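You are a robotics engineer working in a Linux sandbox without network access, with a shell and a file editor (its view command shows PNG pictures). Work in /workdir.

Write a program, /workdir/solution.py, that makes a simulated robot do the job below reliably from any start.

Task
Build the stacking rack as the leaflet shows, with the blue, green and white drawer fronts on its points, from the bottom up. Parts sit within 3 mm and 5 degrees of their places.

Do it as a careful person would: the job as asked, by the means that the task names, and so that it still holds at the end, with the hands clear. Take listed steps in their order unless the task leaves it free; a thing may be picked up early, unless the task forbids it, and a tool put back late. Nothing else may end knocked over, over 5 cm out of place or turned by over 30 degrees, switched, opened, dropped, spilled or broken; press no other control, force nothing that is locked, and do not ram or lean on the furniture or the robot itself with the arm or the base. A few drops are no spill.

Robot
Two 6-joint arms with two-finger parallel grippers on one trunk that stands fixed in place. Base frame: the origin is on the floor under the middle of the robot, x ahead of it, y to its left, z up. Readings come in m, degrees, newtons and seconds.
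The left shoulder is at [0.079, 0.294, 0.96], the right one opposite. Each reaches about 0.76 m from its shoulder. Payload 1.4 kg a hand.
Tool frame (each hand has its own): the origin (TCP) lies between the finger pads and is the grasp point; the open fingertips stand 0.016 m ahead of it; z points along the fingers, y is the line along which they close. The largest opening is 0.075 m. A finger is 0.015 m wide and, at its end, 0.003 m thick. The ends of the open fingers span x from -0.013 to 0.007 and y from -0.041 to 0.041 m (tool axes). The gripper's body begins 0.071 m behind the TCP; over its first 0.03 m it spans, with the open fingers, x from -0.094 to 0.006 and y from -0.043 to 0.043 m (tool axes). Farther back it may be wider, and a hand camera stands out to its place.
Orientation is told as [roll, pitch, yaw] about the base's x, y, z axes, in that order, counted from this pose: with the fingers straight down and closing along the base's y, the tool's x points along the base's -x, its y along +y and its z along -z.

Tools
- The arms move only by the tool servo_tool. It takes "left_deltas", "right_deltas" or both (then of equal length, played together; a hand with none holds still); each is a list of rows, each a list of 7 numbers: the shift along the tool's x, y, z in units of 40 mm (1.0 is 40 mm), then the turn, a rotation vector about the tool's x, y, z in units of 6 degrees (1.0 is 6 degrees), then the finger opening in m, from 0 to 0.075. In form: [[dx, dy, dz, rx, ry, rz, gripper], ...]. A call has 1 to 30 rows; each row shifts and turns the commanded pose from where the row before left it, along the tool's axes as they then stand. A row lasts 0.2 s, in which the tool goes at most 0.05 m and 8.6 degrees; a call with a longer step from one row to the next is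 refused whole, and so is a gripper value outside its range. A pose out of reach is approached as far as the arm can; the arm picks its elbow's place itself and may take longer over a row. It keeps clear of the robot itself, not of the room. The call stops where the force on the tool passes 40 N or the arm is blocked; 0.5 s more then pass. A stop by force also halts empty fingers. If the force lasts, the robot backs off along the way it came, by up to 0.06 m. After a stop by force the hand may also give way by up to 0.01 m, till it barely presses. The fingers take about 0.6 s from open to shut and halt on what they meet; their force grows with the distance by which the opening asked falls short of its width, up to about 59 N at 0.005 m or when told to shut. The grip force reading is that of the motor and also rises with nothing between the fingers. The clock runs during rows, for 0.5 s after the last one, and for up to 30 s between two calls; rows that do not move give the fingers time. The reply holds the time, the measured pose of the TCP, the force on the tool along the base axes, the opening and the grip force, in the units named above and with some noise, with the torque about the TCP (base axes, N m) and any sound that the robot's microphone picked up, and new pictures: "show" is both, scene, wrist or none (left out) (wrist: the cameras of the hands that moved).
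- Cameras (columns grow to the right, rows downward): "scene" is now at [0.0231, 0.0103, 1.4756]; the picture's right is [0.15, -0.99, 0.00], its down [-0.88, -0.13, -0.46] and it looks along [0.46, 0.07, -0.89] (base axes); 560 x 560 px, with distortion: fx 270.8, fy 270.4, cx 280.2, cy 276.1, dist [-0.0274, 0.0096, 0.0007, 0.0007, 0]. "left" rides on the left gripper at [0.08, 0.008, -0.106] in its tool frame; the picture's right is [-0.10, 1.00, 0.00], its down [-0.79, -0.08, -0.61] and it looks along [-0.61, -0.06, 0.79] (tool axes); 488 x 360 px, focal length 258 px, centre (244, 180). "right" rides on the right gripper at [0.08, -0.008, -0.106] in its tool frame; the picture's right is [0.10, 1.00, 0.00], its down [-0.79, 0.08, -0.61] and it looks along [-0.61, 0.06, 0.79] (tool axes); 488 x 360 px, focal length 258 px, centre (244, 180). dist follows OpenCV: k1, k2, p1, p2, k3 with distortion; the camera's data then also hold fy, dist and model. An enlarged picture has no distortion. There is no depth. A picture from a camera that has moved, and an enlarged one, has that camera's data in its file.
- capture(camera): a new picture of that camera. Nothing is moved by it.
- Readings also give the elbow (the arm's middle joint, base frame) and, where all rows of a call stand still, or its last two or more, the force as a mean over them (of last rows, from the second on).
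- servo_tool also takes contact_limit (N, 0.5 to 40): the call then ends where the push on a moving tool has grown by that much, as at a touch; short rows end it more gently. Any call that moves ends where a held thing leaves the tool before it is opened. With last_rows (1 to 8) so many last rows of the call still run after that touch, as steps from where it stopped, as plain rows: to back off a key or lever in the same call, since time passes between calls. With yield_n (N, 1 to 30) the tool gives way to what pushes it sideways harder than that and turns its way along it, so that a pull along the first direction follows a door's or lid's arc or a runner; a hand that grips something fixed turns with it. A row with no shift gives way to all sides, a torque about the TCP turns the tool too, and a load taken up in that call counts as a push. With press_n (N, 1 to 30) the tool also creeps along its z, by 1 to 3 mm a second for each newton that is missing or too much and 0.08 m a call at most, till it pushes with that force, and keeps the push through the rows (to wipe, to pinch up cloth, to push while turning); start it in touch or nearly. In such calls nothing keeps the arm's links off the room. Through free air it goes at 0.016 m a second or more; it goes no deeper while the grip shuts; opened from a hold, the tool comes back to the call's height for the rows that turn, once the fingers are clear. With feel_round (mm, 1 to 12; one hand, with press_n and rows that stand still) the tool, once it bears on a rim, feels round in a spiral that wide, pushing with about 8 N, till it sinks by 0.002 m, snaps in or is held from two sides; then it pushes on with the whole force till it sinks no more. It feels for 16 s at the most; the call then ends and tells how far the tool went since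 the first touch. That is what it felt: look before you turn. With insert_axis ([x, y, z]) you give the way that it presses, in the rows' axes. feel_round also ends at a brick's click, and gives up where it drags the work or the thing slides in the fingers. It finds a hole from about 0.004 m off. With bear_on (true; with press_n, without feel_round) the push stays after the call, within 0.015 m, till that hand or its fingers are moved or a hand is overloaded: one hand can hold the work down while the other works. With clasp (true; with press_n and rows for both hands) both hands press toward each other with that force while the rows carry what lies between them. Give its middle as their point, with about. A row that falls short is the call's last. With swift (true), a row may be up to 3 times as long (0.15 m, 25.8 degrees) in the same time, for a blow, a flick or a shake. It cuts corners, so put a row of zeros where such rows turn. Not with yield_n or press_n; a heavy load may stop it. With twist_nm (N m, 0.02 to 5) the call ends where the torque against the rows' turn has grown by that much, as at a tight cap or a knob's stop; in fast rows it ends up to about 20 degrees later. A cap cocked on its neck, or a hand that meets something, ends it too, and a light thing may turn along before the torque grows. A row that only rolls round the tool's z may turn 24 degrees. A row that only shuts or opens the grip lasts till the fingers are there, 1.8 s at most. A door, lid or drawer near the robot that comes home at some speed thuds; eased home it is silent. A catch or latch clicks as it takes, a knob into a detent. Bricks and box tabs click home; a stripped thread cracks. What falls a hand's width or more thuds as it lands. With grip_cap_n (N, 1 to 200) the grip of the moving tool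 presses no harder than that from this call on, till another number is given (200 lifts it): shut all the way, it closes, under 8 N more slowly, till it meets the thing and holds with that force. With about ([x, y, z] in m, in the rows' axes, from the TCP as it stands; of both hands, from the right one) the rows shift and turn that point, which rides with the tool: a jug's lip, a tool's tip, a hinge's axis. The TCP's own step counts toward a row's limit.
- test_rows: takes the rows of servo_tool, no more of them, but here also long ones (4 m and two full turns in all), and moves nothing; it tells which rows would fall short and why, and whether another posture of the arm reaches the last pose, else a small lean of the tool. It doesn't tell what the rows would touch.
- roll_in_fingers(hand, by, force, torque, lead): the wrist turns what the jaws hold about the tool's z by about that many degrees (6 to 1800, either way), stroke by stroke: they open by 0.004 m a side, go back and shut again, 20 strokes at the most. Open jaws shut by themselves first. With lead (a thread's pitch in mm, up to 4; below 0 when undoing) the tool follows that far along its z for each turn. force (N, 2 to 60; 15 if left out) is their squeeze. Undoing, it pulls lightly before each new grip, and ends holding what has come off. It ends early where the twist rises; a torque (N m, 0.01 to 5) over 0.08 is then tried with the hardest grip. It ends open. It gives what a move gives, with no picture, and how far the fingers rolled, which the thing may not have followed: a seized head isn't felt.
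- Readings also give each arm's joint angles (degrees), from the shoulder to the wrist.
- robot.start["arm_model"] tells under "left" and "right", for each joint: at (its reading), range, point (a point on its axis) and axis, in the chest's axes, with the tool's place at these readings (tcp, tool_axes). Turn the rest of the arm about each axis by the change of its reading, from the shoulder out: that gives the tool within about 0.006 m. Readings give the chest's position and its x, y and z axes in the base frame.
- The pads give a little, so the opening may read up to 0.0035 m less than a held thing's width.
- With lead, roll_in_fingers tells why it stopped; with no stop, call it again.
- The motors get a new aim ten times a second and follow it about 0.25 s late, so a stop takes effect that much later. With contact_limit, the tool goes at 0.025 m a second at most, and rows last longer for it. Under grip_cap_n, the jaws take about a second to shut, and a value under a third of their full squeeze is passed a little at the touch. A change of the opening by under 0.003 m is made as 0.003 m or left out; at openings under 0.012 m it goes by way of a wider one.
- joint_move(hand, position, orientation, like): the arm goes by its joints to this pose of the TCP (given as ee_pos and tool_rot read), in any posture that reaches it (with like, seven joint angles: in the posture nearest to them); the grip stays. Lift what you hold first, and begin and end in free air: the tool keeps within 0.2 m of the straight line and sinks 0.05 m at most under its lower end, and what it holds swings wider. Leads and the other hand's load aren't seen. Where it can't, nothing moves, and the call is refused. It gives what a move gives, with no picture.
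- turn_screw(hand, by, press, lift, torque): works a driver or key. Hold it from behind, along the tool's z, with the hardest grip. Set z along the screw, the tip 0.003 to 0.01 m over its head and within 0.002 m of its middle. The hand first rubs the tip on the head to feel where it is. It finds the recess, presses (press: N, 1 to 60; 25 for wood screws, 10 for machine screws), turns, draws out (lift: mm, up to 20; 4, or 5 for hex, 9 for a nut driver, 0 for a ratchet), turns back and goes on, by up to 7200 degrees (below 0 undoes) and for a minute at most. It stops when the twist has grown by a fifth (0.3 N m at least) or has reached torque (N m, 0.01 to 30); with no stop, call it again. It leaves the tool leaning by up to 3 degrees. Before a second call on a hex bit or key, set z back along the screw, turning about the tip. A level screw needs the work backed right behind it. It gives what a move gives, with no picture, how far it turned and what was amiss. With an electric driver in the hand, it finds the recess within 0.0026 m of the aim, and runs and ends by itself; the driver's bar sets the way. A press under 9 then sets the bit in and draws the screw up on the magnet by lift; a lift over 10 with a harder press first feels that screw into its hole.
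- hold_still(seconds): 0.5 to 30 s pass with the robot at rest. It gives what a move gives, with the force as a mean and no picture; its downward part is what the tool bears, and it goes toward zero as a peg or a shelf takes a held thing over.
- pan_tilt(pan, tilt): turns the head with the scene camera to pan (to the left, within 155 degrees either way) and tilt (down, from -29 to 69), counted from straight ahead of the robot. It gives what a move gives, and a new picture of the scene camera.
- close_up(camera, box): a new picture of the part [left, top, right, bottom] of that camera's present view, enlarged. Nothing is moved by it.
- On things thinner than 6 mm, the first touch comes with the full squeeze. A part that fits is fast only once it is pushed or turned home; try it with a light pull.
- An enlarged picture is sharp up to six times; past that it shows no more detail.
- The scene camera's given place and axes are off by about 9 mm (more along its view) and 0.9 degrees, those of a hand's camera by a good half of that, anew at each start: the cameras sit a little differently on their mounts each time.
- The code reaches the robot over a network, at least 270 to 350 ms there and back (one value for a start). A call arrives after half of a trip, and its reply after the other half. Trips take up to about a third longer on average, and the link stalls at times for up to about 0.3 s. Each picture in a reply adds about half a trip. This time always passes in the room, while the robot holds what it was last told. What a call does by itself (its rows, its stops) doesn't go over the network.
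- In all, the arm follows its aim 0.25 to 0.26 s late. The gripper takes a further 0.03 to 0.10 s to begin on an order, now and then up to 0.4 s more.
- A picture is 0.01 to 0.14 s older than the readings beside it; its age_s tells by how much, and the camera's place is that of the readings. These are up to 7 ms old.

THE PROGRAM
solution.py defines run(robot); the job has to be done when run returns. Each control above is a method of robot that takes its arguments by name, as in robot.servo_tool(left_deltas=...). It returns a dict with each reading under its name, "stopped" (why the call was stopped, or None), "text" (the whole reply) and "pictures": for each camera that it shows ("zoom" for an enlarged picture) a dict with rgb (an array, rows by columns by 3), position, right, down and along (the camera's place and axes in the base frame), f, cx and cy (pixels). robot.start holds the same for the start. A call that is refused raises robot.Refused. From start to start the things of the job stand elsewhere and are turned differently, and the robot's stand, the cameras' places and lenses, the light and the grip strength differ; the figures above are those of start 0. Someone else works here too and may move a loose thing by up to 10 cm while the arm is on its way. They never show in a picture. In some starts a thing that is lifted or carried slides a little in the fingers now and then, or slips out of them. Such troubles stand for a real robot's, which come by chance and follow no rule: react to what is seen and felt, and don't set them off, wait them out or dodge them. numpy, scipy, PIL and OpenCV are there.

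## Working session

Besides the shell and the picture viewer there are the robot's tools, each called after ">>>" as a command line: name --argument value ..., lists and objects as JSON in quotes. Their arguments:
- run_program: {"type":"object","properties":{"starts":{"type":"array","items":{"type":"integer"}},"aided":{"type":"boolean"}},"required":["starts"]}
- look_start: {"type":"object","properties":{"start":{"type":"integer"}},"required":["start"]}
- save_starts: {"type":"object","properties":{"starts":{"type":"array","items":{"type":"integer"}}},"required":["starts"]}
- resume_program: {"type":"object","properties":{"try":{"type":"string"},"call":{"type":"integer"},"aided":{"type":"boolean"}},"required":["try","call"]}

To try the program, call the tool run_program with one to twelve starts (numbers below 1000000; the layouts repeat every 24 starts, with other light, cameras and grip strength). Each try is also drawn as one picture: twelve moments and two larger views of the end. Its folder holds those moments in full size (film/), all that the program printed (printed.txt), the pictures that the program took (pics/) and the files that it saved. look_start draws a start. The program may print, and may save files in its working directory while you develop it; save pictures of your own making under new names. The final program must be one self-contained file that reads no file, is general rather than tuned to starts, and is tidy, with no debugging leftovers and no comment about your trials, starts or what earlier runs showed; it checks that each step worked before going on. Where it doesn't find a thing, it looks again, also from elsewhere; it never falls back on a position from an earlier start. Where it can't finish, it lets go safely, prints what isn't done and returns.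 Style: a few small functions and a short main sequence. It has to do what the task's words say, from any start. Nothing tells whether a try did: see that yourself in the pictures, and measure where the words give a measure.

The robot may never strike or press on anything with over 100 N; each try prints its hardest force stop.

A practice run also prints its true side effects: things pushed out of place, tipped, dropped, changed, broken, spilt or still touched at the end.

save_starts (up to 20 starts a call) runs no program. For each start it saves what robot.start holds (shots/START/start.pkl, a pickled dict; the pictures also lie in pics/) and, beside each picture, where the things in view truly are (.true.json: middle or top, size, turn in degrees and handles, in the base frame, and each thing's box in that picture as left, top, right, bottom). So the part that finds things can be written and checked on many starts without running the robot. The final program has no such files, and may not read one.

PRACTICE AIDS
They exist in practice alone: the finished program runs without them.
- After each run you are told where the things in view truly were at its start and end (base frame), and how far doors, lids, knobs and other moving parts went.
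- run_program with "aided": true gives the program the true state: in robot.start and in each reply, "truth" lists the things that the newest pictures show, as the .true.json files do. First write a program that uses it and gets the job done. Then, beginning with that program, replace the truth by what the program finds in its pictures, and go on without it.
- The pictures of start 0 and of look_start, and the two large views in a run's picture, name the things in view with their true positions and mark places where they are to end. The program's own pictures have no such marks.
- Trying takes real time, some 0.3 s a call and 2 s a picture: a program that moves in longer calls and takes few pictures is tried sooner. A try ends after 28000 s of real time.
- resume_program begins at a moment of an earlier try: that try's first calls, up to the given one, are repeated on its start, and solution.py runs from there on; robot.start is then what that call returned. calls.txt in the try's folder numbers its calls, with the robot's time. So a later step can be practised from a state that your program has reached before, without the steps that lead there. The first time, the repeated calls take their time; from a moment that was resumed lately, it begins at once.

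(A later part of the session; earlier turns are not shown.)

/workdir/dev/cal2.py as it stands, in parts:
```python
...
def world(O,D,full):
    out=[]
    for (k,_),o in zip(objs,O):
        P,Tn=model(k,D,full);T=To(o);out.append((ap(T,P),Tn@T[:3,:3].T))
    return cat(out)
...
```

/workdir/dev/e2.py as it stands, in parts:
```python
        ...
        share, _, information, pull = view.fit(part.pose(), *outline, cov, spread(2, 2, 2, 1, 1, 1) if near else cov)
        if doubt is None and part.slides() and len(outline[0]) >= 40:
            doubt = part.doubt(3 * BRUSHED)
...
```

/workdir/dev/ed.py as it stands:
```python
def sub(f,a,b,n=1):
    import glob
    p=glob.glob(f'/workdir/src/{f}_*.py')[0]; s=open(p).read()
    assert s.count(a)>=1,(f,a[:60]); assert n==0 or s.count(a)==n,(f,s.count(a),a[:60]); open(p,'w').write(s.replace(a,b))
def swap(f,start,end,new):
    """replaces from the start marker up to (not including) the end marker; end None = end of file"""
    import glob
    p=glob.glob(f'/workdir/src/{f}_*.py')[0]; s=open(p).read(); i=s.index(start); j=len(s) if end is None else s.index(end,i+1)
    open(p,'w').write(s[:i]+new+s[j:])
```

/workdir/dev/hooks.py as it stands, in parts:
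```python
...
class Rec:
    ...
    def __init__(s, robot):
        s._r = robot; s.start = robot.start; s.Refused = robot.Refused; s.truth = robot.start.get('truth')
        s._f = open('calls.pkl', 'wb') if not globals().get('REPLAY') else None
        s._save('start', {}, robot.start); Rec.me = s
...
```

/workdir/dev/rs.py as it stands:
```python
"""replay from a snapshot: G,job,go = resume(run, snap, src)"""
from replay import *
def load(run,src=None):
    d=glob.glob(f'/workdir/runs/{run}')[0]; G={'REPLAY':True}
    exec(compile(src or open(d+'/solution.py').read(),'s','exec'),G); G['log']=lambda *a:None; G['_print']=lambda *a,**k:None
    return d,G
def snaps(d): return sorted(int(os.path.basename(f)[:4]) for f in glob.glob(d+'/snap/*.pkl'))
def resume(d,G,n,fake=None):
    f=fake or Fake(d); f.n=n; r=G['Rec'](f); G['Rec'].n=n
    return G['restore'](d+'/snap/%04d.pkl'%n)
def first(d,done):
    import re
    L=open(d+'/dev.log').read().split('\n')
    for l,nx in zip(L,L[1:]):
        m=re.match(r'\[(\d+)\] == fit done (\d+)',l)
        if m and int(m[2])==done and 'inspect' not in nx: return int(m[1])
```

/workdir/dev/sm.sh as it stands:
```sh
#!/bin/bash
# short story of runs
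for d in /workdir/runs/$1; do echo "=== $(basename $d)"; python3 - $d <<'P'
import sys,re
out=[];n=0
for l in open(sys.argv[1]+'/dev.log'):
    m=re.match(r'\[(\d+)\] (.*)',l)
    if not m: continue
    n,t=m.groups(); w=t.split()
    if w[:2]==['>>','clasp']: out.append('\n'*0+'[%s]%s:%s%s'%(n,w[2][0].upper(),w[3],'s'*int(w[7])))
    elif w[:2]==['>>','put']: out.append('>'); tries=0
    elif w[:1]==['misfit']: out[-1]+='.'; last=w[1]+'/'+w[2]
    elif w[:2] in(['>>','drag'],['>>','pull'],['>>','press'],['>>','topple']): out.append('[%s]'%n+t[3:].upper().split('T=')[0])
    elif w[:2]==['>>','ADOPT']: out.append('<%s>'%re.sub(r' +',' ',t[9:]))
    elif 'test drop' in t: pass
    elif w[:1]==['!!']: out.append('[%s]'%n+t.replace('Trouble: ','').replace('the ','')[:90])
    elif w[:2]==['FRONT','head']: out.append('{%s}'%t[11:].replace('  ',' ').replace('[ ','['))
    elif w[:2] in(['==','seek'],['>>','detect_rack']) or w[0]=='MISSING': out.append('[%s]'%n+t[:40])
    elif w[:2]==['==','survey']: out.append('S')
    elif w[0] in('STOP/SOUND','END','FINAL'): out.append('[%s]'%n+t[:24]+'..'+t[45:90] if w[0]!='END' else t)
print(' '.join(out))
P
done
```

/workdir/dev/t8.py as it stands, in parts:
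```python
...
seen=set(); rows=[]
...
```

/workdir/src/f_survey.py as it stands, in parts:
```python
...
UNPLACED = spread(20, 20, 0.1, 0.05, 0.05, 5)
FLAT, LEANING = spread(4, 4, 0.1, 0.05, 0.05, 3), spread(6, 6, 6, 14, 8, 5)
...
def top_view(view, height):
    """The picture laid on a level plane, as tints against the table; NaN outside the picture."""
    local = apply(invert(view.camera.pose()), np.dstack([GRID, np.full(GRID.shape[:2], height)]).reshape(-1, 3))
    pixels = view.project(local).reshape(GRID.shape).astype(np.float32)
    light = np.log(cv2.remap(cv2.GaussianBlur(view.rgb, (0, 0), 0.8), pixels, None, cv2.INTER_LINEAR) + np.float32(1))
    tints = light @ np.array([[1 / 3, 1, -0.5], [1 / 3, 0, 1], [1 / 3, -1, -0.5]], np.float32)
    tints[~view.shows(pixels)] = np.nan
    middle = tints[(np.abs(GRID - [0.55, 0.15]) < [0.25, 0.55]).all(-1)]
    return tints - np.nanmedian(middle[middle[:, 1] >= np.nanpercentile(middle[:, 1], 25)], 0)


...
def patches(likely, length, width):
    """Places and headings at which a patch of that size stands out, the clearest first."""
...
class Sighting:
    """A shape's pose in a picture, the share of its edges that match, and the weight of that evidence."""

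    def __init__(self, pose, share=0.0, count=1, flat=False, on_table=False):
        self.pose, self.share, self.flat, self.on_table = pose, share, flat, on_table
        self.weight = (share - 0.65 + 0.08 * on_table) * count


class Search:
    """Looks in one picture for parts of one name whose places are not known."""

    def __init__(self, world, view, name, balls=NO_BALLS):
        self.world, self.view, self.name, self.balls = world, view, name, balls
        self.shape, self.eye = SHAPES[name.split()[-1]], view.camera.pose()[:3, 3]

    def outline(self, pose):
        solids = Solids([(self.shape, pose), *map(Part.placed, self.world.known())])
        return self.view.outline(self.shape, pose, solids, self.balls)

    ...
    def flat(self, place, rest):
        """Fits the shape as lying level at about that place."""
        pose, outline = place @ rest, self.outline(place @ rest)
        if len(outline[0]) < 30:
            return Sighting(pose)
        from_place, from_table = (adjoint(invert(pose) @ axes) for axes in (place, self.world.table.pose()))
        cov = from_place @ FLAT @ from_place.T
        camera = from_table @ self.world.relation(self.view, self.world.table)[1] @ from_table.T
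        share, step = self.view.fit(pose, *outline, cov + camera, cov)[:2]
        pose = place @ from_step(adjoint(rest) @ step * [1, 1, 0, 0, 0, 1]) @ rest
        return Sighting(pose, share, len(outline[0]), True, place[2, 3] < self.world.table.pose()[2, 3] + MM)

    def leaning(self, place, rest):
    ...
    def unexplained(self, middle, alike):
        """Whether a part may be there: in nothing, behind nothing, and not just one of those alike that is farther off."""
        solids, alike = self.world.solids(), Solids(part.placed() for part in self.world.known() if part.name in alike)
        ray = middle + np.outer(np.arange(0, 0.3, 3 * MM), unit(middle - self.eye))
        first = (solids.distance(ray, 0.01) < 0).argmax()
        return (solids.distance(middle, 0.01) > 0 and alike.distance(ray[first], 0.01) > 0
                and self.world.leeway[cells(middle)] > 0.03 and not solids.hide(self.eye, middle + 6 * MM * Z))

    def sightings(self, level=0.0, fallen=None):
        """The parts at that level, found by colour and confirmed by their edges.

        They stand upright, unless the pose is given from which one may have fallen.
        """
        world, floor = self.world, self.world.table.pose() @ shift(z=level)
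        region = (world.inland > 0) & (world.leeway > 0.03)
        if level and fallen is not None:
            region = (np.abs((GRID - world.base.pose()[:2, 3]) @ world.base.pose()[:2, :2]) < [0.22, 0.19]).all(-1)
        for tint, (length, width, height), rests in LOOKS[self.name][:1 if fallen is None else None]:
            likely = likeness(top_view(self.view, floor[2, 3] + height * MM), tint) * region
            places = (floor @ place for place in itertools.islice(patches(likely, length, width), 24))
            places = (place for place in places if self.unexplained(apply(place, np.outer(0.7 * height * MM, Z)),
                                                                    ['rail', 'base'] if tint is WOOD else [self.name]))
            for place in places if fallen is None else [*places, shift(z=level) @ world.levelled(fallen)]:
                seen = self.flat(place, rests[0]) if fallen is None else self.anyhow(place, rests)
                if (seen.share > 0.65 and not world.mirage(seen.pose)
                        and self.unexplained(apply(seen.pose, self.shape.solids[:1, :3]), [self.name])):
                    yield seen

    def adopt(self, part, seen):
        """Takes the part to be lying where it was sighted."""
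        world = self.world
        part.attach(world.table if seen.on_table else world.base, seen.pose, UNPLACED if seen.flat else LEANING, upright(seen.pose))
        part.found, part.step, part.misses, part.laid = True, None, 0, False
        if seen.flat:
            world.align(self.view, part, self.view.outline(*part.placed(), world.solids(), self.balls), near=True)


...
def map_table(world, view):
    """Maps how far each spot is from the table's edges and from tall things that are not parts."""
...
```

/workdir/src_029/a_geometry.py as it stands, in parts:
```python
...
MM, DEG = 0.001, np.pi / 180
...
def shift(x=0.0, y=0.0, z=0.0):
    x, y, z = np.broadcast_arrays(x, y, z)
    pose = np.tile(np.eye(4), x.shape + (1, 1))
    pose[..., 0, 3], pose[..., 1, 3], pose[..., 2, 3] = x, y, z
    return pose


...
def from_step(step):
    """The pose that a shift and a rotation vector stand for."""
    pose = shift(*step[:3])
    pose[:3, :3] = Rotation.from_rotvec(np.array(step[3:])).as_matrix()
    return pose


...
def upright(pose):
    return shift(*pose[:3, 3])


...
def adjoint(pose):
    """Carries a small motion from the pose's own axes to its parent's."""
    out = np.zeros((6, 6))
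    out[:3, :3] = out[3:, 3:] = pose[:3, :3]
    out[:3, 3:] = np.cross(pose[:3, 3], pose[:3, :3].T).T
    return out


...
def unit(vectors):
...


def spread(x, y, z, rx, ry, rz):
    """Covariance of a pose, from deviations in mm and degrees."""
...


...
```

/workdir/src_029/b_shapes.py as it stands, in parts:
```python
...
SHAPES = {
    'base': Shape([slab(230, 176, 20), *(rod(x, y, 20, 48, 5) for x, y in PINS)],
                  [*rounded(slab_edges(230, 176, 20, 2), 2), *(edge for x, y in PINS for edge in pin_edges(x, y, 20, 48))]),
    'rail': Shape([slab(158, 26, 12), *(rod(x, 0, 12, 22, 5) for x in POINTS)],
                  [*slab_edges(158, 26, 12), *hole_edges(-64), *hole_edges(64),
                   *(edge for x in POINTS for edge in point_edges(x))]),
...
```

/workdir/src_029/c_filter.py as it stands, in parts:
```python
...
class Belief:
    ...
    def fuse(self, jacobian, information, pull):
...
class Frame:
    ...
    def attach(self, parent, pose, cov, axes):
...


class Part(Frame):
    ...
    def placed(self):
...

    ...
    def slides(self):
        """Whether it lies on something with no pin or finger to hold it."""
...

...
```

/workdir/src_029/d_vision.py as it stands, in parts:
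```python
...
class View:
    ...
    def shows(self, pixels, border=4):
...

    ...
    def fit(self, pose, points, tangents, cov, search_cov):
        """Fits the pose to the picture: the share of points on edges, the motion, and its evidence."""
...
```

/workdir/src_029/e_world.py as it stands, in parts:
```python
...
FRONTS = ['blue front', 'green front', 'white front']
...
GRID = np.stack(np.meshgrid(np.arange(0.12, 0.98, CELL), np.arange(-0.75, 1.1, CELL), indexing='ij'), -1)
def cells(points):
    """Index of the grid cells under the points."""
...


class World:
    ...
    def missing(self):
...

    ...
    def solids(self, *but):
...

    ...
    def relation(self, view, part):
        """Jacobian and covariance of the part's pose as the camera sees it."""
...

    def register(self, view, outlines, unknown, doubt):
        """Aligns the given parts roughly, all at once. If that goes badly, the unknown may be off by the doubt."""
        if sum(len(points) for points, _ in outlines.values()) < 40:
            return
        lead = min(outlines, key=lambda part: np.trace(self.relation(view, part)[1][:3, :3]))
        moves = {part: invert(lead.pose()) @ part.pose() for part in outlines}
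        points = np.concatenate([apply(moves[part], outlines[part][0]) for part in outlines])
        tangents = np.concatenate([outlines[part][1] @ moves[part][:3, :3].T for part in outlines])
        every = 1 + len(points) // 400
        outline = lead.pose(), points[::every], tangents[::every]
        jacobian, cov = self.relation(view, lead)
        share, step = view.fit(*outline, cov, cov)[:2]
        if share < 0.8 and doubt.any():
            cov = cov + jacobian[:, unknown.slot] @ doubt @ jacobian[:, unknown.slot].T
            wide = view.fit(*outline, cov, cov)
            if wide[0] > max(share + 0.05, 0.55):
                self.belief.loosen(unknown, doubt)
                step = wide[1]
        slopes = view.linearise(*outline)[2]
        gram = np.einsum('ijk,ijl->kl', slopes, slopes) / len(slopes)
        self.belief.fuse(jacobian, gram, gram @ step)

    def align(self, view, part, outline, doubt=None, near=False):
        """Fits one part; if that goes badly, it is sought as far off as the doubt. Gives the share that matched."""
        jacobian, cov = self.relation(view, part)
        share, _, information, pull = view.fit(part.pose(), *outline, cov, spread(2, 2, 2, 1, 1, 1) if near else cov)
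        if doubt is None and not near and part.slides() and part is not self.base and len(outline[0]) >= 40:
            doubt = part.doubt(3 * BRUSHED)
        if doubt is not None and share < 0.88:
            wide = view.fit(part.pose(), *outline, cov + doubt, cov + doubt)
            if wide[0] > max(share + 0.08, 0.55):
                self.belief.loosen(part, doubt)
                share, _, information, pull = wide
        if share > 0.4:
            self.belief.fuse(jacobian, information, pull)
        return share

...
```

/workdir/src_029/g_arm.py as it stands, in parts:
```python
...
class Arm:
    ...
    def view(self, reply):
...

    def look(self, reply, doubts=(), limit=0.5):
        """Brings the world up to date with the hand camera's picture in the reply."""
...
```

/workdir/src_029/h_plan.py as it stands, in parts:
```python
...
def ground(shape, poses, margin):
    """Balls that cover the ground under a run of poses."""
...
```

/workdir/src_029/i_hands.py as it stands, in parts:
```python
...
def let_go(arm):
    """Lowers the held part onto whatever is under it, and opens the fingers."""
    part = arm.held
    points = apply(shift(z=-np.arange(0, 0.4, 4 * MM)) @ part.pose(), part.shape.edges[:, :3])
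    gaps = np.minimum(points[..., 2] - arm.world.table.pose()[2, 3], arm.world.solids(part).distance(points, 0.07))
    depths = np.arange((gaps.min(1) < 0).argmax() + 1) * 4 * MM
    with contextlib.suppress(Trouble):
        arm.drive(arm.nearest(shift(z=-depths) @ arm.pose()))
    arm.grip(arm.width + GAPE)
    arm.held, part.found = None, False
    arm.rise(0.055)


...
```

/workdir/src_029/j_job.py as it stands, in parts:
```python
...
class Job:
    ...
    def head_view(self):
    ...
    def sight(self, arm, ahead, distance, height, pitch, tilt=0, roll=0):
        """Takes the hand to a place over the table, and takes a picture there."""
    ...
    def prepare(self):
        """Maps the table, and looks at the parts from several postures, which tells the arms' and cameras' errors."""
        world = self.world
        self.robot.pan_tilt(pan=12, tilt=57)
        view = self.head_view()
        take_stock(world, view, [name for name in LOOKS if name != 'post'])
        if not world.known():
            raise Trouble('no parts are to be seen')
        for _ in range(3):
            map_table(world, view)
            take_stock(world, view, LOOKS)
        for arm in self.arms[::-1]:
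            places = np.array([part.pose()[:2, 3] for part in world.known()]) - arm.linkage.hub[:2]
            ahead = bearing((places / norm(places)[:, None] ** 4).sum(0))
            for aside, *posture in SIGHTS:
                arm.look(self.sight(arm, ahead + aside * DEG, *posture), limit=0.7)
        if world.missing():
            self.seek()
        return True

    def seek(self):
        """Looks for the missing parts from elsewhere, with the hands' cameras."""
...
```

```bash
cd /workdir/dev; grep -n "near=True\|near)" ../src/*.py | cut -c1-170; grep -n "\.flat\b" ../src/*.py hooks.py full.py | cut -c1-150; python3 - <<'E'
from ed import *
swap('f',"    def __init__(self, pose, share=0.0","class Search",'''    def __init__(self, pose, share=0.0, count=1, evidence=None, on_table=False):
        self.pose, self.share, self.evidence, self.on_table = pose, share, evidence, on_table
        self.weight = (share - 0.65 + 0.08 * on_table) * count


''')
sub('f','''        share, step = self.view.fit(pose, *outline, cov + camera, cov)[:2]
        pose = place @ from_step(adjoint(rest) @ step * [1, 1, 0, 0, 0, 1]) @ rest
        return Sighting(pose, share, len(outline[0]), True, place[2, 3] < self.world.table.pose()[2, 3] + MM)
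''','''        sight = np.r_[unit(self.eye - pose[:3, 3]) @ pose[:3, :3], 0, 0, 0]
        depth = np.outer(sight, sight) * (sight @ camera @ sight)
        share, step, information, pull = self.view.fit(pose, *outline, cov + camera, cov + depth)
        step = cov @ np.linalg.solve(cov + camera, step)
        return Sighting(pose @ from_step(step), share, len(outline[0]), (information, pull - information @ step),
                        place[2, 3] < self.world.table.pose()[2, 3] + MM)
''')
sub('f','''        part.attach(world.table if seen.on_table else world.base, seen.pose, UNPLACED if seen.flat else LEANING, upright(seen.pose))
''','''        doubt = UNPLACED if seen.evidence else LEANING
        part.attach(world.table if seen.on_table else world.base, seen.pose, doubt, upright(seen.pose))
''')
sub('f','''        if seen.flat:
            world.align(self.view, part, self.view.outline(*part.placed(), world.solids(), self.balls), near=True)
''','''        if seen.evidence:
            world.belief.fuse(world.relation(self.view, part)[0], *seen.evidence)
''')
E
(python3 t8.py '029*' '028*' > /tmp/a.txt &  python3 t8.py '027*' > /tmp/b.txt; wait); cat /tmp/a.txt /tmp/b.txt
```

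```text
../src/c_filter.py:127:            if len(near):
../src/e_world.py:132:        seen = outlines(near)
../src/f_survey.py:165:            world.align(self.view, part, self.view.outline(*part.placed(), world.solids(), self.balls), near=True)
../src/f_survey.py:61:        self.pose, self.share, self.flat, self.on_table = pose, share, flat, on_table
../src/f_survey.py:127:        level = [self.flat(place, rest) for rest in rests if rest[2, 2] > -0.9]
../src/f_survey.py:154:                seen = self.flat(place, rests[0]) if fallen is None else self.anyhow(place, rests)
../src/f_survey.py:162:        part.attach(world.table if seen.on_table else world.base, seen.pose, UNPLACED if seen.flat else LEANING, upright(seen.p
../src/f_survey.py:164:        if seen.flat:
full.py:69:    if Rec.n>20: log('>> ADOPT',tag(p),'%.2f/%.0f'%(s.share,s.weight),'table' if s.on_table else 'flat' if s.flat else 'lean',p.pose()[:3,3
216 [] fr 2/0.96 ba 1/0.90 ti 0/0.90 ra 1/0.89 po 1/0.78
217 [] fr 1/0.99 ba 1/0.89 ti 0/0.87 ra 2/0.82 po 1/0.80
218 [] fr 2/0.98 ba 1/0.88 ti 0/0.89 ra 1/0.87 po 1/0.79
219 [] fr 5/0.99 ba 0/0.87 ti 0/0.90 ra 1/0.85 po 1/0.79
220 [] fr 1/0.98 ba 1/0.91 ti 0/0.80 ra 1/0.85 po 1/0.74
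221 [] fr 2/0.98 ba 0/0.88 ti 1/0.78 ra 1/0.88 po 1/0.82
222 [] fr 3/0.98 ba 1/0.89 ti 1/0.90 ra 1/0.88 po 1/0.81
223 [] fr 2/0.98 ba 1/0.88 ti 0/0.84 ra 1/0.87 po 1/0.79
192 [] fr 3/0.97 ba 1/0.88 ti 1/0.85 ra 0/0.87 po 2/0.69
193 [] fr 3/0.97 ba 0/0.86 ti 0/0.84 ra 1/0.82 po 1/0.80
194 [] fr 1/0.98 ba 0/0.88 ti 0/0.88 ra 1/0.87 po 1/0.80
195 [] fr 1/0.98 ba 0/0.86 ti 0/0.88 ra 1/0.86 po 1/0.76
196 [] fr 1/0.99 ba 1/0.90 ti 0/0.86 ra 1/0.84 po 1/0.77
197 [] fr 1/0.97 ba 1/0.89 ti 0/0.93 ra 1/0.86 po 1/0.74
198 [] fr 0/0.98 ba 0/0.91 ti 0/0.90 ra 1/0.89 po 1/0.79
199 [] fr 1/0.98 ba 0/0.89 ti 0/0.82 ra 1/0.88 po 1/0.74
168 [] fr 1/0.95 ba 1/0.89 ti 0/0.89 ra 1/0.89 po 1/0.72
169 [] fr 1/0.99 ba 1/0.89 ti 0/0.87 ra 1/0.77 po 1/0.78
170 [] fr 1/0.98 ba 1/0.91 ti 0/0.90 ra 1/0.88 po 1/0.78
171 [] fr 1/0.98 ba 1/0.87 ti 0/0.89 ra 1/0.87 po 2/0.78
172 [] fr 1/0.97 ba 1/0.91 ti 1/0.87 ra 1/0.82 po 1/0.76
173 ['post'] fr 4/0.96 ba 1/0.88 ti 0/0.81 ra 1/0.89 po 1/0.73
174 [] fr 2/0.96 ba 0/0.87 ti 1/0.85 ra 1/0.85 po 1/0.76
175 [] fr 2/0.98 ba 0/0.88 ti 0/0.79 ra 0/0.83 po 1/0.74
176 [] fr 1/0.97 ba 1/0.93 ti 0/0.90 ra 1/0.87 po 1/0.78
177 [] fr 1/0.98 ba 0/0.87 ti 0/0.90 ra 0/0.89 po 1/0.76
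178 [] fr 1/0.98 ba 1/0.89 ti 1/0.88 ra 1/0.81 po 1/0.72
179 [] fr 1/0.97 ba 1/0.91 ti 0/0.85 ra 1/0.92 po 1/0.75
```

```bash
cd /workdir/dev; python3 - <<'E'
from ed import *
sub('f','''    tints[~view.shows(pixels)] = np.nan
    middle = tints[(np.abs(GRID - [0.55, 0.15]) < [0.25, 0.55]).all(-1)]
    return tints - np.nanmedian(middle[middle[:, 1] >= np.nanpercentile(middle[:, 1], 25)], 0)
''','''    tints[~view.shows(pixels)] = np.nan
    middle = tints[view.shows(pixels) & (np.abs(GRID - [0.55, 0.15]) < [0.25, 0.55]).all(-1)]
    return tints - (np.median(middle[middle[:, 1] >= np.percentile(middle[:, 1], 25)], 0) if len(middle) else np.nan)
''')
sub('f','''        self.shape, self.eye = SHAPES[name.split()[-1]], view.camera.pose()[:3, 3]
''','''        self.shape, self.eye = SHAPES[name.split()[-1]], view.camera.pose()[:3, 3]
        self.ground = (world.inland > 0) & ((world.leeway > 0.03) | (name in ('base', *FRONTS)))
''')
sub('f',"self.world.leeway[cells(middle)] > 0.03 and not","self.ground[cells(middle)] and not")
sub('f','''        world, floor = self.world, self.world.table.pose() @ shift(z=level)
        region = (world.inland > 0) & (world.leeway > 0.03)
''','''        world, region = self.world, self.ground
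''')
sub('f',"top_view(self.view, floor[2, 3] + height * MM)","top_view(self.view, world.table.pose()[2, 3] + level + height * MM)")
sub('f',"places = (floor @ place for place in itertools.islice(patches(likely, length, width), 24))","places = itertools.islice(patches(likely, length, width), 24)\n            places = (world.table.pose() @ shift(z=level) @ place for place in places)")
sub('e',"def align(self, view, part, outline, doubt=None, near=False):","def align(self, view, part, outline, doubt=None):")
sub('e',"cov, spread(2, 2, 2, 1, 1, 1) if near else cov)","cov, cov)")
sub('e',"if doubt is None and not near and part.slides()","if doubt is None and part.slides()")
sub('j','''                arm.look(self.sight(arm, ahead + aside * DEG, *posture), limit=0.7)
        if world.missing():
            self.seek()
''','''                with contextlib.suppress(Trouble):
                    arm.look(self.sight(arm, ahead + aside * DEG, *posture), limit=0.7)
        if world.missing():
            self.seek()
            map_table(world, self.head_view())
''')
s=open('full.py').read().replace("'flat' if s.flat","'flat' if s.evidence"); open('full.py','w').write(s)
E
./sm.sh '027*173' | cut -c1-300; ./sm.sh '029*217'; ./sm.sh '029*221'
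```

```text
=== 027_start173
[30]== seek done 0 [36]L:ti4 >.. [50]DRAG [-0.03  0.07 -0.  ] -35  [50]L:ba0 S [83]L:ra10 [85]!! rail is not where it was expected. S [93]L:ra11 >....... [116]L:ra10 >... S [138]L:bl1 >.. [152]L:gr2 >.. [168]L:bl1 >.... S {bl1 [1.4 0.9] true [0.8 0.6]} [191]L:po12 >.... [208]L:po15 >.... [223]L:po16
=== 029_start217
[30]L:ti4 [33]!! tie is not where it was expected. S <ti4 0.87/57 table [0.36 0.2 0.74] tilt 0> [42]L:ti4 >.. [58]DRAG [-0.09 -0.03 -0.  ] 31  [58]L:ba0 S [91]L:ra7 >.... [108]L:ra10 >...... S [133]L:bl1 > [143]!! DROP bl1 [0.43 0.18 0.79] from rack 0.01 >.. S [160]L:bl1 >... S {bl1 [-1.7 0.2] true [-1.8 1. ]} [182]L:po15 >.... [199]R:po17 >.... [216]L:po14 > [225]!! DROP po14 [0.46 0.15 0.86] from rack 0.05 S <po14 0.73/16 table [0.45 0.04 0.75] tilt 90> [235]L:po14 >..... [254]L:po19 >.... S {bl1 [-1.6 0.5] true [-1.8 1. ]} [277]L:ra6 > [286]!! DROP ra6 [0.46 0.02 0.88] from rack 0.16 S <ra6 0.90/40 table [ 0.42 -0.06 0.74] tilt 0> [297]L:ra6 >..... [315]R:ra8 >...... S {bl1 [-1.7 0.4] true [-1.8 1.1]} [341]L:gr2 >.... S {gr2 [-1.  0.3] true [-1.  0.7]} [366]L:po12 >.... [384]R:po13 >... [400]L:po18 >.... [417]R:po16 >..... S {gr2 [-0.9 0.4] true [-1.  0.7]} [441]R:ra11 > [449]!! DROP ra11 [ 0.54 -0.29  0.89] from rack 0.48 S <ra11 1.00/46 lean [ 0.52 -0.34 0.76] tilt 179>.... [459]R:ra11 >.. S <ra11 0.94/77 table [ 0.48 -0.19 0.74] tilt 0> [482]R:ra11 >....... [500]R:ra9s > [509]!! DROP ra9 [0.6  0.07 0.92] from rack 0.21 S <ra9 0.93/65 table [0.61 0.01 0.74] tilt 0> [520]R:ra9 > [532]!! DROP ra9 [0.39 0.25 0.94] from rack 0.08 S [543]== seek done 15 <ra9 0.74/10 lean [0.43 0.24 0.91] tilt 78>.. [567]L:ra9 [577]!! fingers missed rail. S <ra9 0.79/8 lean [0.44 0.22 0.91] tilt 143>.. [585]L:ra9 <ra9 0.80/5 lean [0.45 0.2 0.91] tilt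 131> [587]!! rail lies otherwise than it seemed. S <ra9 0.89/8 lean [0.45 0.22 0.89] tilt 128>.. [595]L:ra9 <ra9 0.70/3 lean [0.47 0.21 0.89] tilt 161> [597]!! rail lies otherwise than it seemed. S <ra9 0.79/7 flat [0.47 0.2 0.89] tilt 139>.. [605]L:ra9 [608]!! rail is not where it was expected. S <ra9 0.90/14 lean [0.45 0.2 0.92] tilt 165>.. [616]R:ra9 [619]!! rail is not where it was expected. S <ra9 0.76/6 flat [0.47 0.2 0.89] tilt 139>.. [628]L:ra9 [630]!! rail is not where it was expected. S <ra9 0.78/7 lean [0.44 0.2 0.92] tilt 150>.. [638]R:ra9 [641]!! rail is not where it was expected. S.. [650]R:ra9 [655]!! rail is not where it was expected. S <ra9 0.80/7 lean [0.44 0.2 0.93] tilt 145>.. [664]L:ra9 <ra9 0.85/7 lean [0.44 0.2 0.9 ] tilt 58> [666]!! rail lies otherwise than it seemed. [666]!! Giving up: work makes no headway. [667]!! Not fitted: rail, white front, tie, tie. END calls 667 cpu 146
=== 029_start221
[30]L:ti4 > [39]!! DROP ti4 [0.37 0.23 0.85] from rack 0.15 S <ti4 0.96/45 lean [0.36 0.25 0.75] tilt 11> [49]L:ti4 > [57]!! DROP ti4 [0.45 0.15 0.89] from rack 0.16 S <ti4 0.93/54 lean [0.44 0.1 0.74] tilt 4> <ra10 0.87/43 table [0.4 0.02 0.74] tilt 0> [67]DRAG [-0.03  0.07 -0.  ] -35  [67]L:ba0 S <ti4 0.90/50 lean [0.43 0.1 0.75] tilt 2> [100]L:ti4 >.. [114]L:ra10 > [124]!! DROP ra10 [0.53 0.43 0.79] from rack 0.09 S <ra10 0.91/44 flat [0.53 0.43 0.76] tilt 0>... [134]L:ra9 > [146]!! DROP ra9 [0.42 0.3  0.8 ] from rack 0.08 S <ra9 0.99/40 lean [0.42 0.3 0.77] tilt 89>.. [156]L:ra9 >.. S <ra9 0.91/61 table [0.44 0.09 0.74] tilt 0> [177]L:ra9 >.... S [200]L:bl1 > [210]!! DROP bl1 [0.42 0.11 0.77] from rack 0.26 S <bl1 0.99/73 table [0.41 0.11 0.74] tilt 0> [220]L:gr2 >... [236]L:bl1 > [245]!! DROP bl1 [0.47 0.34 0.85] from rack 0.02 S <bl1 0.85/15 lean [0.47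 0.33 0.77] tilt 3> [255]L:bl1 [257]!! blue front is not where it was expected. S [265]L:bl1 [268]!! blue front is not where it was expected. S <bl1 0.68/4 lean [0.45 0.3 0.78] tilt 14> [276]L:bl1 [282]!! fingers missed blue front. S <bl1 0.89/34 lean [0.43 0.27 0.78] tilt 23> [290]L:bl1 >... S {bl1 [0.1 -0.6] true [-0.7 -0.7]} [312]L:po12 >... [328]L:po16 >... [342]L:po15 >... [356]L:po17 > [364]!! DROP po17 [0.48 0.07 0.85] from rack 0.29 S <ra6 0.89/62 table [0.57 0.09 0.74] tilt 0> <po17 0.80/18 table [0.43 0.03 0.75] tilt 90> [374]L:po17 >.. S <po17 0.86/30 table [0.49 0.1 0.74] tilt 0> [396]L:po17 > [405]!! DROP po17 [0.37 0.34 0.85] from rack 0.11 S [415]== seek done 6 [524]MISSING po17 [525]L:po14 >..... S [549]MISSING po17 S [555]MISSING po17 {bl1 [-0.3 -0.7] true [-0.8 -0.7]} S [561]MISSING po17 S [567]MISSING po17 [567]L:ra6 >..... S [592]MISSING po17 [592]L:ra8 > [601]!! DROP ra8 [ 0.43 -0.01  0.89] from rack 0.38 S <ra8 0.98/44 lean [ 0.38 -0.12 0.76] tilt 178> [612]MISSING po17.. [612]R:ra8 >... S <ra8 0.96/54 lean [ 0.49 -0.02 0.76] tilt 170> [635]MISSING po17.. [635]L:ra8 >.. S <ra8 0.88/65 table [0.47 0.08 0.74] tilt 0> [660]MISSING po17 [660]L:ra8 >... S [682]MISSING po17 S [688]MISSING po17 {bl1 [-0.3 -0.8] true [-0.8 -0.7]} S [694]MISSING po17 S [700]MISSING po17 [700]L:gr2 >..... S [723]MISSING po17 S [729]MISSING po17 {gr2 [0.3 0.4] true [-0.6 0.7]} S [735]MISSING po17 S [741]MISSING po17 [741]L:po13 >... S [764]MISSING po17 [764]L:po19 >.... S [787]MISSING po17 [787]L:po18 >.... S [811]MISSING po17 [811]== seek done 13 [920]!! a post was not to be seen. S [928]MISSING po17 [928]== seek done 13 <po17 0.69/10 table [ 0.91 -0.19 0.75] tilt 90> [1013]!! a post was not to be seen. S [1021]MISSING po17 [1021]== seek done 13 <po17 0.80/7 lean [0.6 0.39 0.87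] tilt 88> [1027]!! a post was not to be seen. S.. [1035]L:po17 [1037]!! post is not where it was expected. S <po17 0.68/3 lean [0.61 0.39 0.91] tilt 27>.. [1045]L:po17 [1048]!! post is not where it was expected. S.. [1056]L:po17 [1059]!! post is not where it was expected. S [1067]== seek done 13 <po17 0.72/4 lean [0.58 0.41 0.94] tilt 121>.. [1085]L:po17 [1087]!! post is not where it was expected. S <po17 0.68/3 lean [0.75 0.34 0.74] tilt 10>.. [1095]L:po17 [1098]!! post is not where it was expected. S.... [1107]!! a post is out of reach. S.. [1113]!! a post is out of reach. S.. [1119]!! a post is out of reach. [1119]!! Giving up: work makes no headway. [1119]!! Not fitted: green front, post, rail, rail, white front, tie, tie. END calls 1119 cpu 673
```

```bash
cd /workdir; cat src/i_hands.py; cat dev/drop.py
```

```text
# ---------------------------------------------------------------- taking and putting

NUDGED = spread(6, 6, 0.2, 0.1, 0.1, 4)
SLID = spread(6, 1.5, 6, 2, 7, 3)
RESTING = spread(1.5, 1.5, 0.1, 0.05, 0.05, 1.5)
UNSURE = spread(1, 1, 3, 1.5, 1.5, 0.7)
RAISED = spread(0.5, 0.5, 6, 2, 2, 0.3)
PINNED = spread(0.35, 0.35, 0.2, 0.15, 0.15, 0.2)
DRAGGED = spread(12, 12, 0.1, 0.05, 0.05, 8)

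# Ahead, aside and up: where to aim try by try, and the strokes that rub a tie over its pins.
FEELERS = np.array([[0, 0, 0], [0, 0, 0], [2.5, 0, 0], [0, 2, 0], [0, -2, 0], [-2.5, 0, 0]]) * MM
RUBS = np.array([[0, 0, 0], [4.5, 0, -1.5], [-5, 0, -3], [2, 0, -3]]) * MM


def approach(arm, tool, height, opening=None):
    """Travels to a place well above the tool pose, and takes a picture there."""
    arm.travel(arm.nearest(shift(z=height) @ tool), opening)
    return arm.picture()


def withdraw(arm, height):
    """Goes straight up, and takes a picture there."""
    arm.rise(height)
    return arm.picture()


def check_place(arm, reply, part, doubt=NUDGED, anyhow=False):
    """Looks at a part that is not held, and at everything else in sight. With anyhow, it may lie on any face."""
    share = arm.look(reply, {part: part.doubt(doubt)}).get(part, 0)
    if anyhow and lies_otherwise(arm.world, arm.view(reply), part, share, arm.fingers()):
        raise Trouble(f'the {part.name} lies otherwise than it seemed')
    if share < 0.5:
        part.misses += 2
        arm.world.vacant += [part.pose()] * part.slides()
        raise Trouble(f'the {part.name} is not where it was expected')


def check_hold(arm, reply, target=None):
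    """Looks at the held part, which may have slid, and at what it is to go onto. The table takes it unseen."""
    part, world = arm.held, arm.world
    world.belief.loosen(part, part.carry(spread(0.4, 0.1, 0.4, 0.1, 0.3, 0.15), arm.pose()))
    shares = arm.look(reply, {part: part.carry(SLID, arm.pose())})
    if arm.width < 3 * MM or (shares.get(part, 1) < 0.45 and target is not world.table):
        raise Trouble(f'the {part.name} has slipped')
    below = [share for other, share in shares.items() if target in (other, other.parent)]
    if isinstance(target, Part) and below and np.mean(below) < 0.5:
        target.misses += 2
        raise Trouble(f'the {target.name} is not where it was expected')
    if target is world.base and shares.get(world.plate(), 1) < 0.45:
        raise Trouble(f'the {world.plate().name} has been shifted')


def reach_for(hold, part, opening, tolerance=1.8 * MM):
    """Brings the fingers down to the hold's entry pose on the part."""
    def entry():
        return part.pose() @ hold.entry

    def miss():
        way = (arm.pose() - entry())[:3, 3]
        return norm(np.cross(way, up)), way @ up

    arm, up = hold.arm, -entry()[:3, 2] if hold.grips.rests else Z
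    check_place(arm, approach(arm, entry(), 0.07, opening), part, LEANING if part.parent.parent else NUDGED, anyhow=True)
    for learning in (1.0, 0.6, 0.5, 0.5):
        check_place(arm, arm.hover(shift(*0.022 * up) @ entry(), learning), part)
        if miss()[0] < tolerance and abs(miss()[1] - 0.022) < 3 * MM:
            break
    if miss()[0] > GAPE / 2:
        raise Trouble(f'the fingers cannot be brought to the {part.name}')
    arm.plumb(entry(), 0.022, 0, 6 * MM, up=up)
    if miss()[1] > 1.5 * MM:
        arm.plumb(entry(), 0, -min(miss()[1], 5 * MM), 0.01, up=up)


def clasp(hold, part):
    """Shuts the fingers on the part. Gives its pose in the tool's axes."""
    arm = hold.arm
    reach_for(hold, part, hold.span + GAPE)
    sits = invert(arm.pose()) @ part.pose() @ hold.entry @ invert(hold.pose)
    sits[1, 3] = invert(hold.pose)[1, 3]
    arm.grip(0.0)
    if not hold.width - 5 * MM < arm.width < hold.width + 3 * MM:
        arm.grip(hold.span + GAPE)
        raise Trouble(f'the fingers missed the {part.name}')
    return sits


def take(hold, part):
    """Grips the part, lifts it, and checks how it sits in the fingers."""
    arm, sits = hold.arm, clasp(hold, part)
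    part.attach(arm, arm.pose() @ sits, spread(2, 0.7, 2, 1, 1.5, 1.5), arm.pose())
    arm.held, arm.grips = part, hold.grips
    check_hold(arm, withdraw(arm, 0.04))


def misfit(part, seat):
    """How far the part's ends are from the seat: sideways, and in height."""
    misses = part.ends(part.pose()) - part.ends(seat)
    return norm(misses[:, :2]).max(), misses[:, 2].max()


def best_turn(arm, seat, descent):
    """Of the held part's equal poses at the seat, the one that suits the arm best."""
    part, world = arm.held, arm.world
    turns = GRIPS[part.kind].turns
    tools = shift(z=descent.drop) @ seat @ turns @ invert(part.local)
    q = arm.joints(tools)
    room = np.minimum(arm.room(q), arm.room(arm.joints(shift(z=descent.above - descent.drop) @ tools)) + 2 * DEG)
    costs = np.where(room > -2 * DEG, np.exp(-np.maximum(room, -2 * DEG) / (4 * DEG)) * 2, np.inf)
    gaps = world.clearance(arm.balls(q, arm.width + descent.gape), Solids(other.planned() for other in world.known(part)))
    costs += np.where(gaps.min(1) > -2.5 * MM, np.exp(-np.maximum(gaps, 0) / (6 * MM)).mean(1) * 30, np.inf)
    if not np.isfinite(costs.min()):
        raise Trouble(f'the {part.name} cannot be brought to its place as it is held')
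    return turns[costs.argmin()]


def line_up(arm, frame, seat, descent):
    """Holds the part right above the seat, by sight."""
    for learning in (1.0, 0.6, 0.5, 0.4, 0.4, 0.4):
        goal = frame.pose() @ seat @ invert(arm.held.local)
        check_hold(arm, arm.hover(shift(z=descent.above) @ goal, learning), frame)
        aside, height = misfit(arm.held, frame.pose() @ seat)
        if aside < descent.tolerance and abs(height - descent.above) < 3 * MM:
            return
    if aside > descent.tolerance + 4 * MM:
        raise Trouble(f'the {arm.held.name} cannot be lined up')


def sink(arm, frame, aim, seat, descent):
    """Goes down to the aim, and tells whether the part has arrived.

    A tie that comes to rest on top of its pins is rubbed over them till they slip into its holes.
    """
    def arrived():
        aside, height = misfit(arm.held, frame.pose() @ seat)
        return aside < descent.slack and height < descent.limit

    goal, end = frame.pose() @ aim @ invert(arm.held.local), descent.drop - descent.push
    check_hold(arm, arm.plumb(goal, descent.above, end, 3 * MM, show=True), frame)
    strokes = RUBS @ arm.level_axes().T + end * Z
    for a, b in zip(strokes, strokes[1:]):
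        if descent.drop and not arrived():
            check_hold(arm, arm.drive(arm.joints(shift(*np.linspace(a, b, 6)[1:].T) @ goal), show=True), frame)
    return arrived()


def put(arm, frame, seat, descent):
    """Lowers the held part onto a seat that is given in the frame's axes. Gives the seat as it was met.

    Before each try a rail or tie is held off to the outside, where the camera can see the pins.
    """
    part = arm.held
    seat = seat @ best_turn(arm, frame.pose() @ seat, descent)
    outside = shift(*0.025 * unit(seat[:3, 3] * (X + Y)) * (descent.pinned and part.kind != 'post'))
    for feeler in FEELERS * descent.pinned:
        check_hold(arm, approach(arm, frame.pose() @ outside @ seat @ invert(part.local), descent.sight), frame)
        aim = shift(*arm.level_axes() @ feeler @ frame.pose()[:3, :3]) @ seat
        line_up(arm, frame, aim, descent)
        if sink(arm, frame, aim, seat, descent):
            return seat
        check_hold(arm, withdraw(arm, descent.above - misfit(part, frame.pose() @ seat)[1] + 0.01), frame)
        arm.world.belief.loosen(frame, spread(1, 1, 0, 0, 0, 0.5) * isinstance(frame, Part))
    raise Trouble(f'the {part.name} does not go home')


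def release(arm, frame, seat, descent):
    """Opens the fingers, draws them up, and looks for the part at the seat. One that had fallen is sought anew."""
    part = arm.held
    cov, doubt = (RAISED, 4 * UNSURE) if descent.pinned else (RESTING, 4 * RESTING)
    arm.grip(arm.width + max(descent.gape + 2 * MM, 3.5 * MM))
    arm.held = None
    part.attach(frame, frame.pose() @ seat, cov, upright(frame.pose() @ seat))
    if arm.grips.rests:
        part.found = False
        arm.rise(0.028, -arm.pose()[:3, 2])
        arm.rise(0.04)
    else:
        check_place(arm, withdraw(arm, 0.055), part, doubt)


def set_down(arm, spot):
    """Puts the held part on the table."""
    table, descent = arm.world.table, DESCENTS['table']
    arm.held.laid = True
    release(arm, table, put(arm, table, invert(table.pose()) @ spot, descent), descent)


def let_go(arm):
    """Lowers the held part onto whatever is under it, and opens the fingers."""
    part = arm.held
    points = apply(shift(z=-np.arange(0, 0.4, 4 * MM)) @ part.pose(), part.shape.edges[:, :3])
    gaps = np.minimum(points[..., 2] - arm.world.table.pose()[2, 3], arm.world.solids(part).distance(points, 0.07))
    depths = np.arange((gaps.min(1) < 0).argmax() + 1) * 4 * MM
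    with contextlib.suppress(Trouble):
        arm.drive(arm.nearest(shift(z=-depths) @ arm.pose()))
    arm.grip(arm.width + GAPE)
    arm.held, part.found = None, False
    arm.rise(0.055)


def press(hold, part, seat):
    """Pushes a part that hangs on its pins down to the seat, with shut fingers."""
    arm = hold.arm
    reach_for(hold, part, 0.0)
    arm.plumb(part.pose() @ hold.entry, 0, -misfit(part, seat)[1] - 12 * MM, 4 * MM)
    part.attach(part.parent, seat, RAISED, seat)
    arm.rise(0.01)
    check_place(arm, withdraw(arm, 0.055), part, 4 * UNSURE)


def drag(hold, part, poses):
    """Slides the part over the table. The joints give under the load, so the aim leads by as much."""
    arm, table = hold.arm, hold.arm.world.table
    tools = poses @ invert(poses[0]) @ part.pose()
    sits = clasp(hold, part)
    way = arm.joints(tools @ invert(sits))
    count = 1 + int(norm((poses[-1] - poses[0])[:3, 3]) / 0.05)
    path = np.concatenate([way[:1], *(np.linspace(a, b, count + 1)[1:] for a, b in zip(way, way[1:])), way[[-1, -1]]])
    try:
        for a, b in zip(path, path[1:]):
            arm.drive(np.linspace(a, b, 3)[1:])
            arm.lag *= 0.93
            arm.learn(arm.pose(b), 0.7, (0.06, 8 * DEG))
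    finally:
        arm.lag = np.zeros(6)
        arm.drive([arm.q])
        pose = arm.world.levelled(arm.pose() @ sits)
        part.attach(table, pose, DRAGGED, pose)
        arm.grip(hold.span + 2 * GAPE)
    arm.rise(0.1)
    part.misses = 2


def pull(arm, rail, point, heading, way):
    """Hooks the held tie over one of the rail's points, and pulls the rail along the way."""
    table = arm.world.table
    hook = put(arm, rail, invert(rail.pose()) @ hook_pose(rail.pose(), point, heading), DESCENTS['hook'])
    tool = shift(z=-2.5 * MM) @ rail.pose() @ hook @ invert(arm.held.local)
    end = trail(rail.pose(), point, way, 0.16)[-1]
    arm.drive(arm.joints(shift(*np.outer(way, np.linspace(0, 1, 2 + int(norm(way) / (6 * MM))))) @ tool))
    rail.attach(table, end, spread(4, 4, 0.1, 0.05, 0.05, 15), upright(end @ shift(*point)))
    rail.misses = 2
    arm.rise(0.055)
# ---- development only: lets go of carried parts at random moments, to try the recovery
_R=None; _COUNT=[None]; DROP_P=dict(post=0.15,rail=0.35,tie=0.35,front=0.2)
_take=take
def take(hold,part):
    global _R
    if _R is None: _R=np.random.default_rng(int(abs(Rec.me.start['left_ee_pos'][0]*1e4+Rec.me.start['right_ee_pos'][1]*1e5+Rec.me.start['pictures']['scene']['position'][0]*1e6)))
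    _COUNT[0]=int(_R.integers(8,42)) if _R.random()<DROP_P[part.kind] and not part.tipped() else None
    _take(hold,part)
_ga=Rec.__getattr__
def _getattr(s,name):
    f=_ga(s,name)
    if name!='servo_tool': return f
    def g(**k):
        arm=next((a for a in globals()['JOB'].arms if a.held and a.side+'_deltas' in k),None) if 'JOB' in globals() else None
        if not arm or _COUNT[0] is None: return f(**k)
        key=arm.side+'_deltas'; rows=np.array(k[key])
        if rows[0,6]>0: _COUNT[0]=None; return f(**k)
        if _COUNT[0]>=len(rows): _COUNT[0]-=len(rows); return f(**k)
        i=_COUNT[0]; _COUNT[0]=None; rows=np.r_[rows[:i+3],np.zeros((2,7))]; rows[i:,6]=0.036
        r=f(**{key:rows.tolist(),'show':'none'}); arm.sense(r); P=arm.held.pose()[:3,3]
        log('!! DROP',tag(arm.held),P.round(2),'from rack %.2f'%norm((P-arm.world.base.pose()[:3,3])[:2]))
        return dict(r,stopped='test drop')
    return g
Rec.__getattr__=_getattr
```

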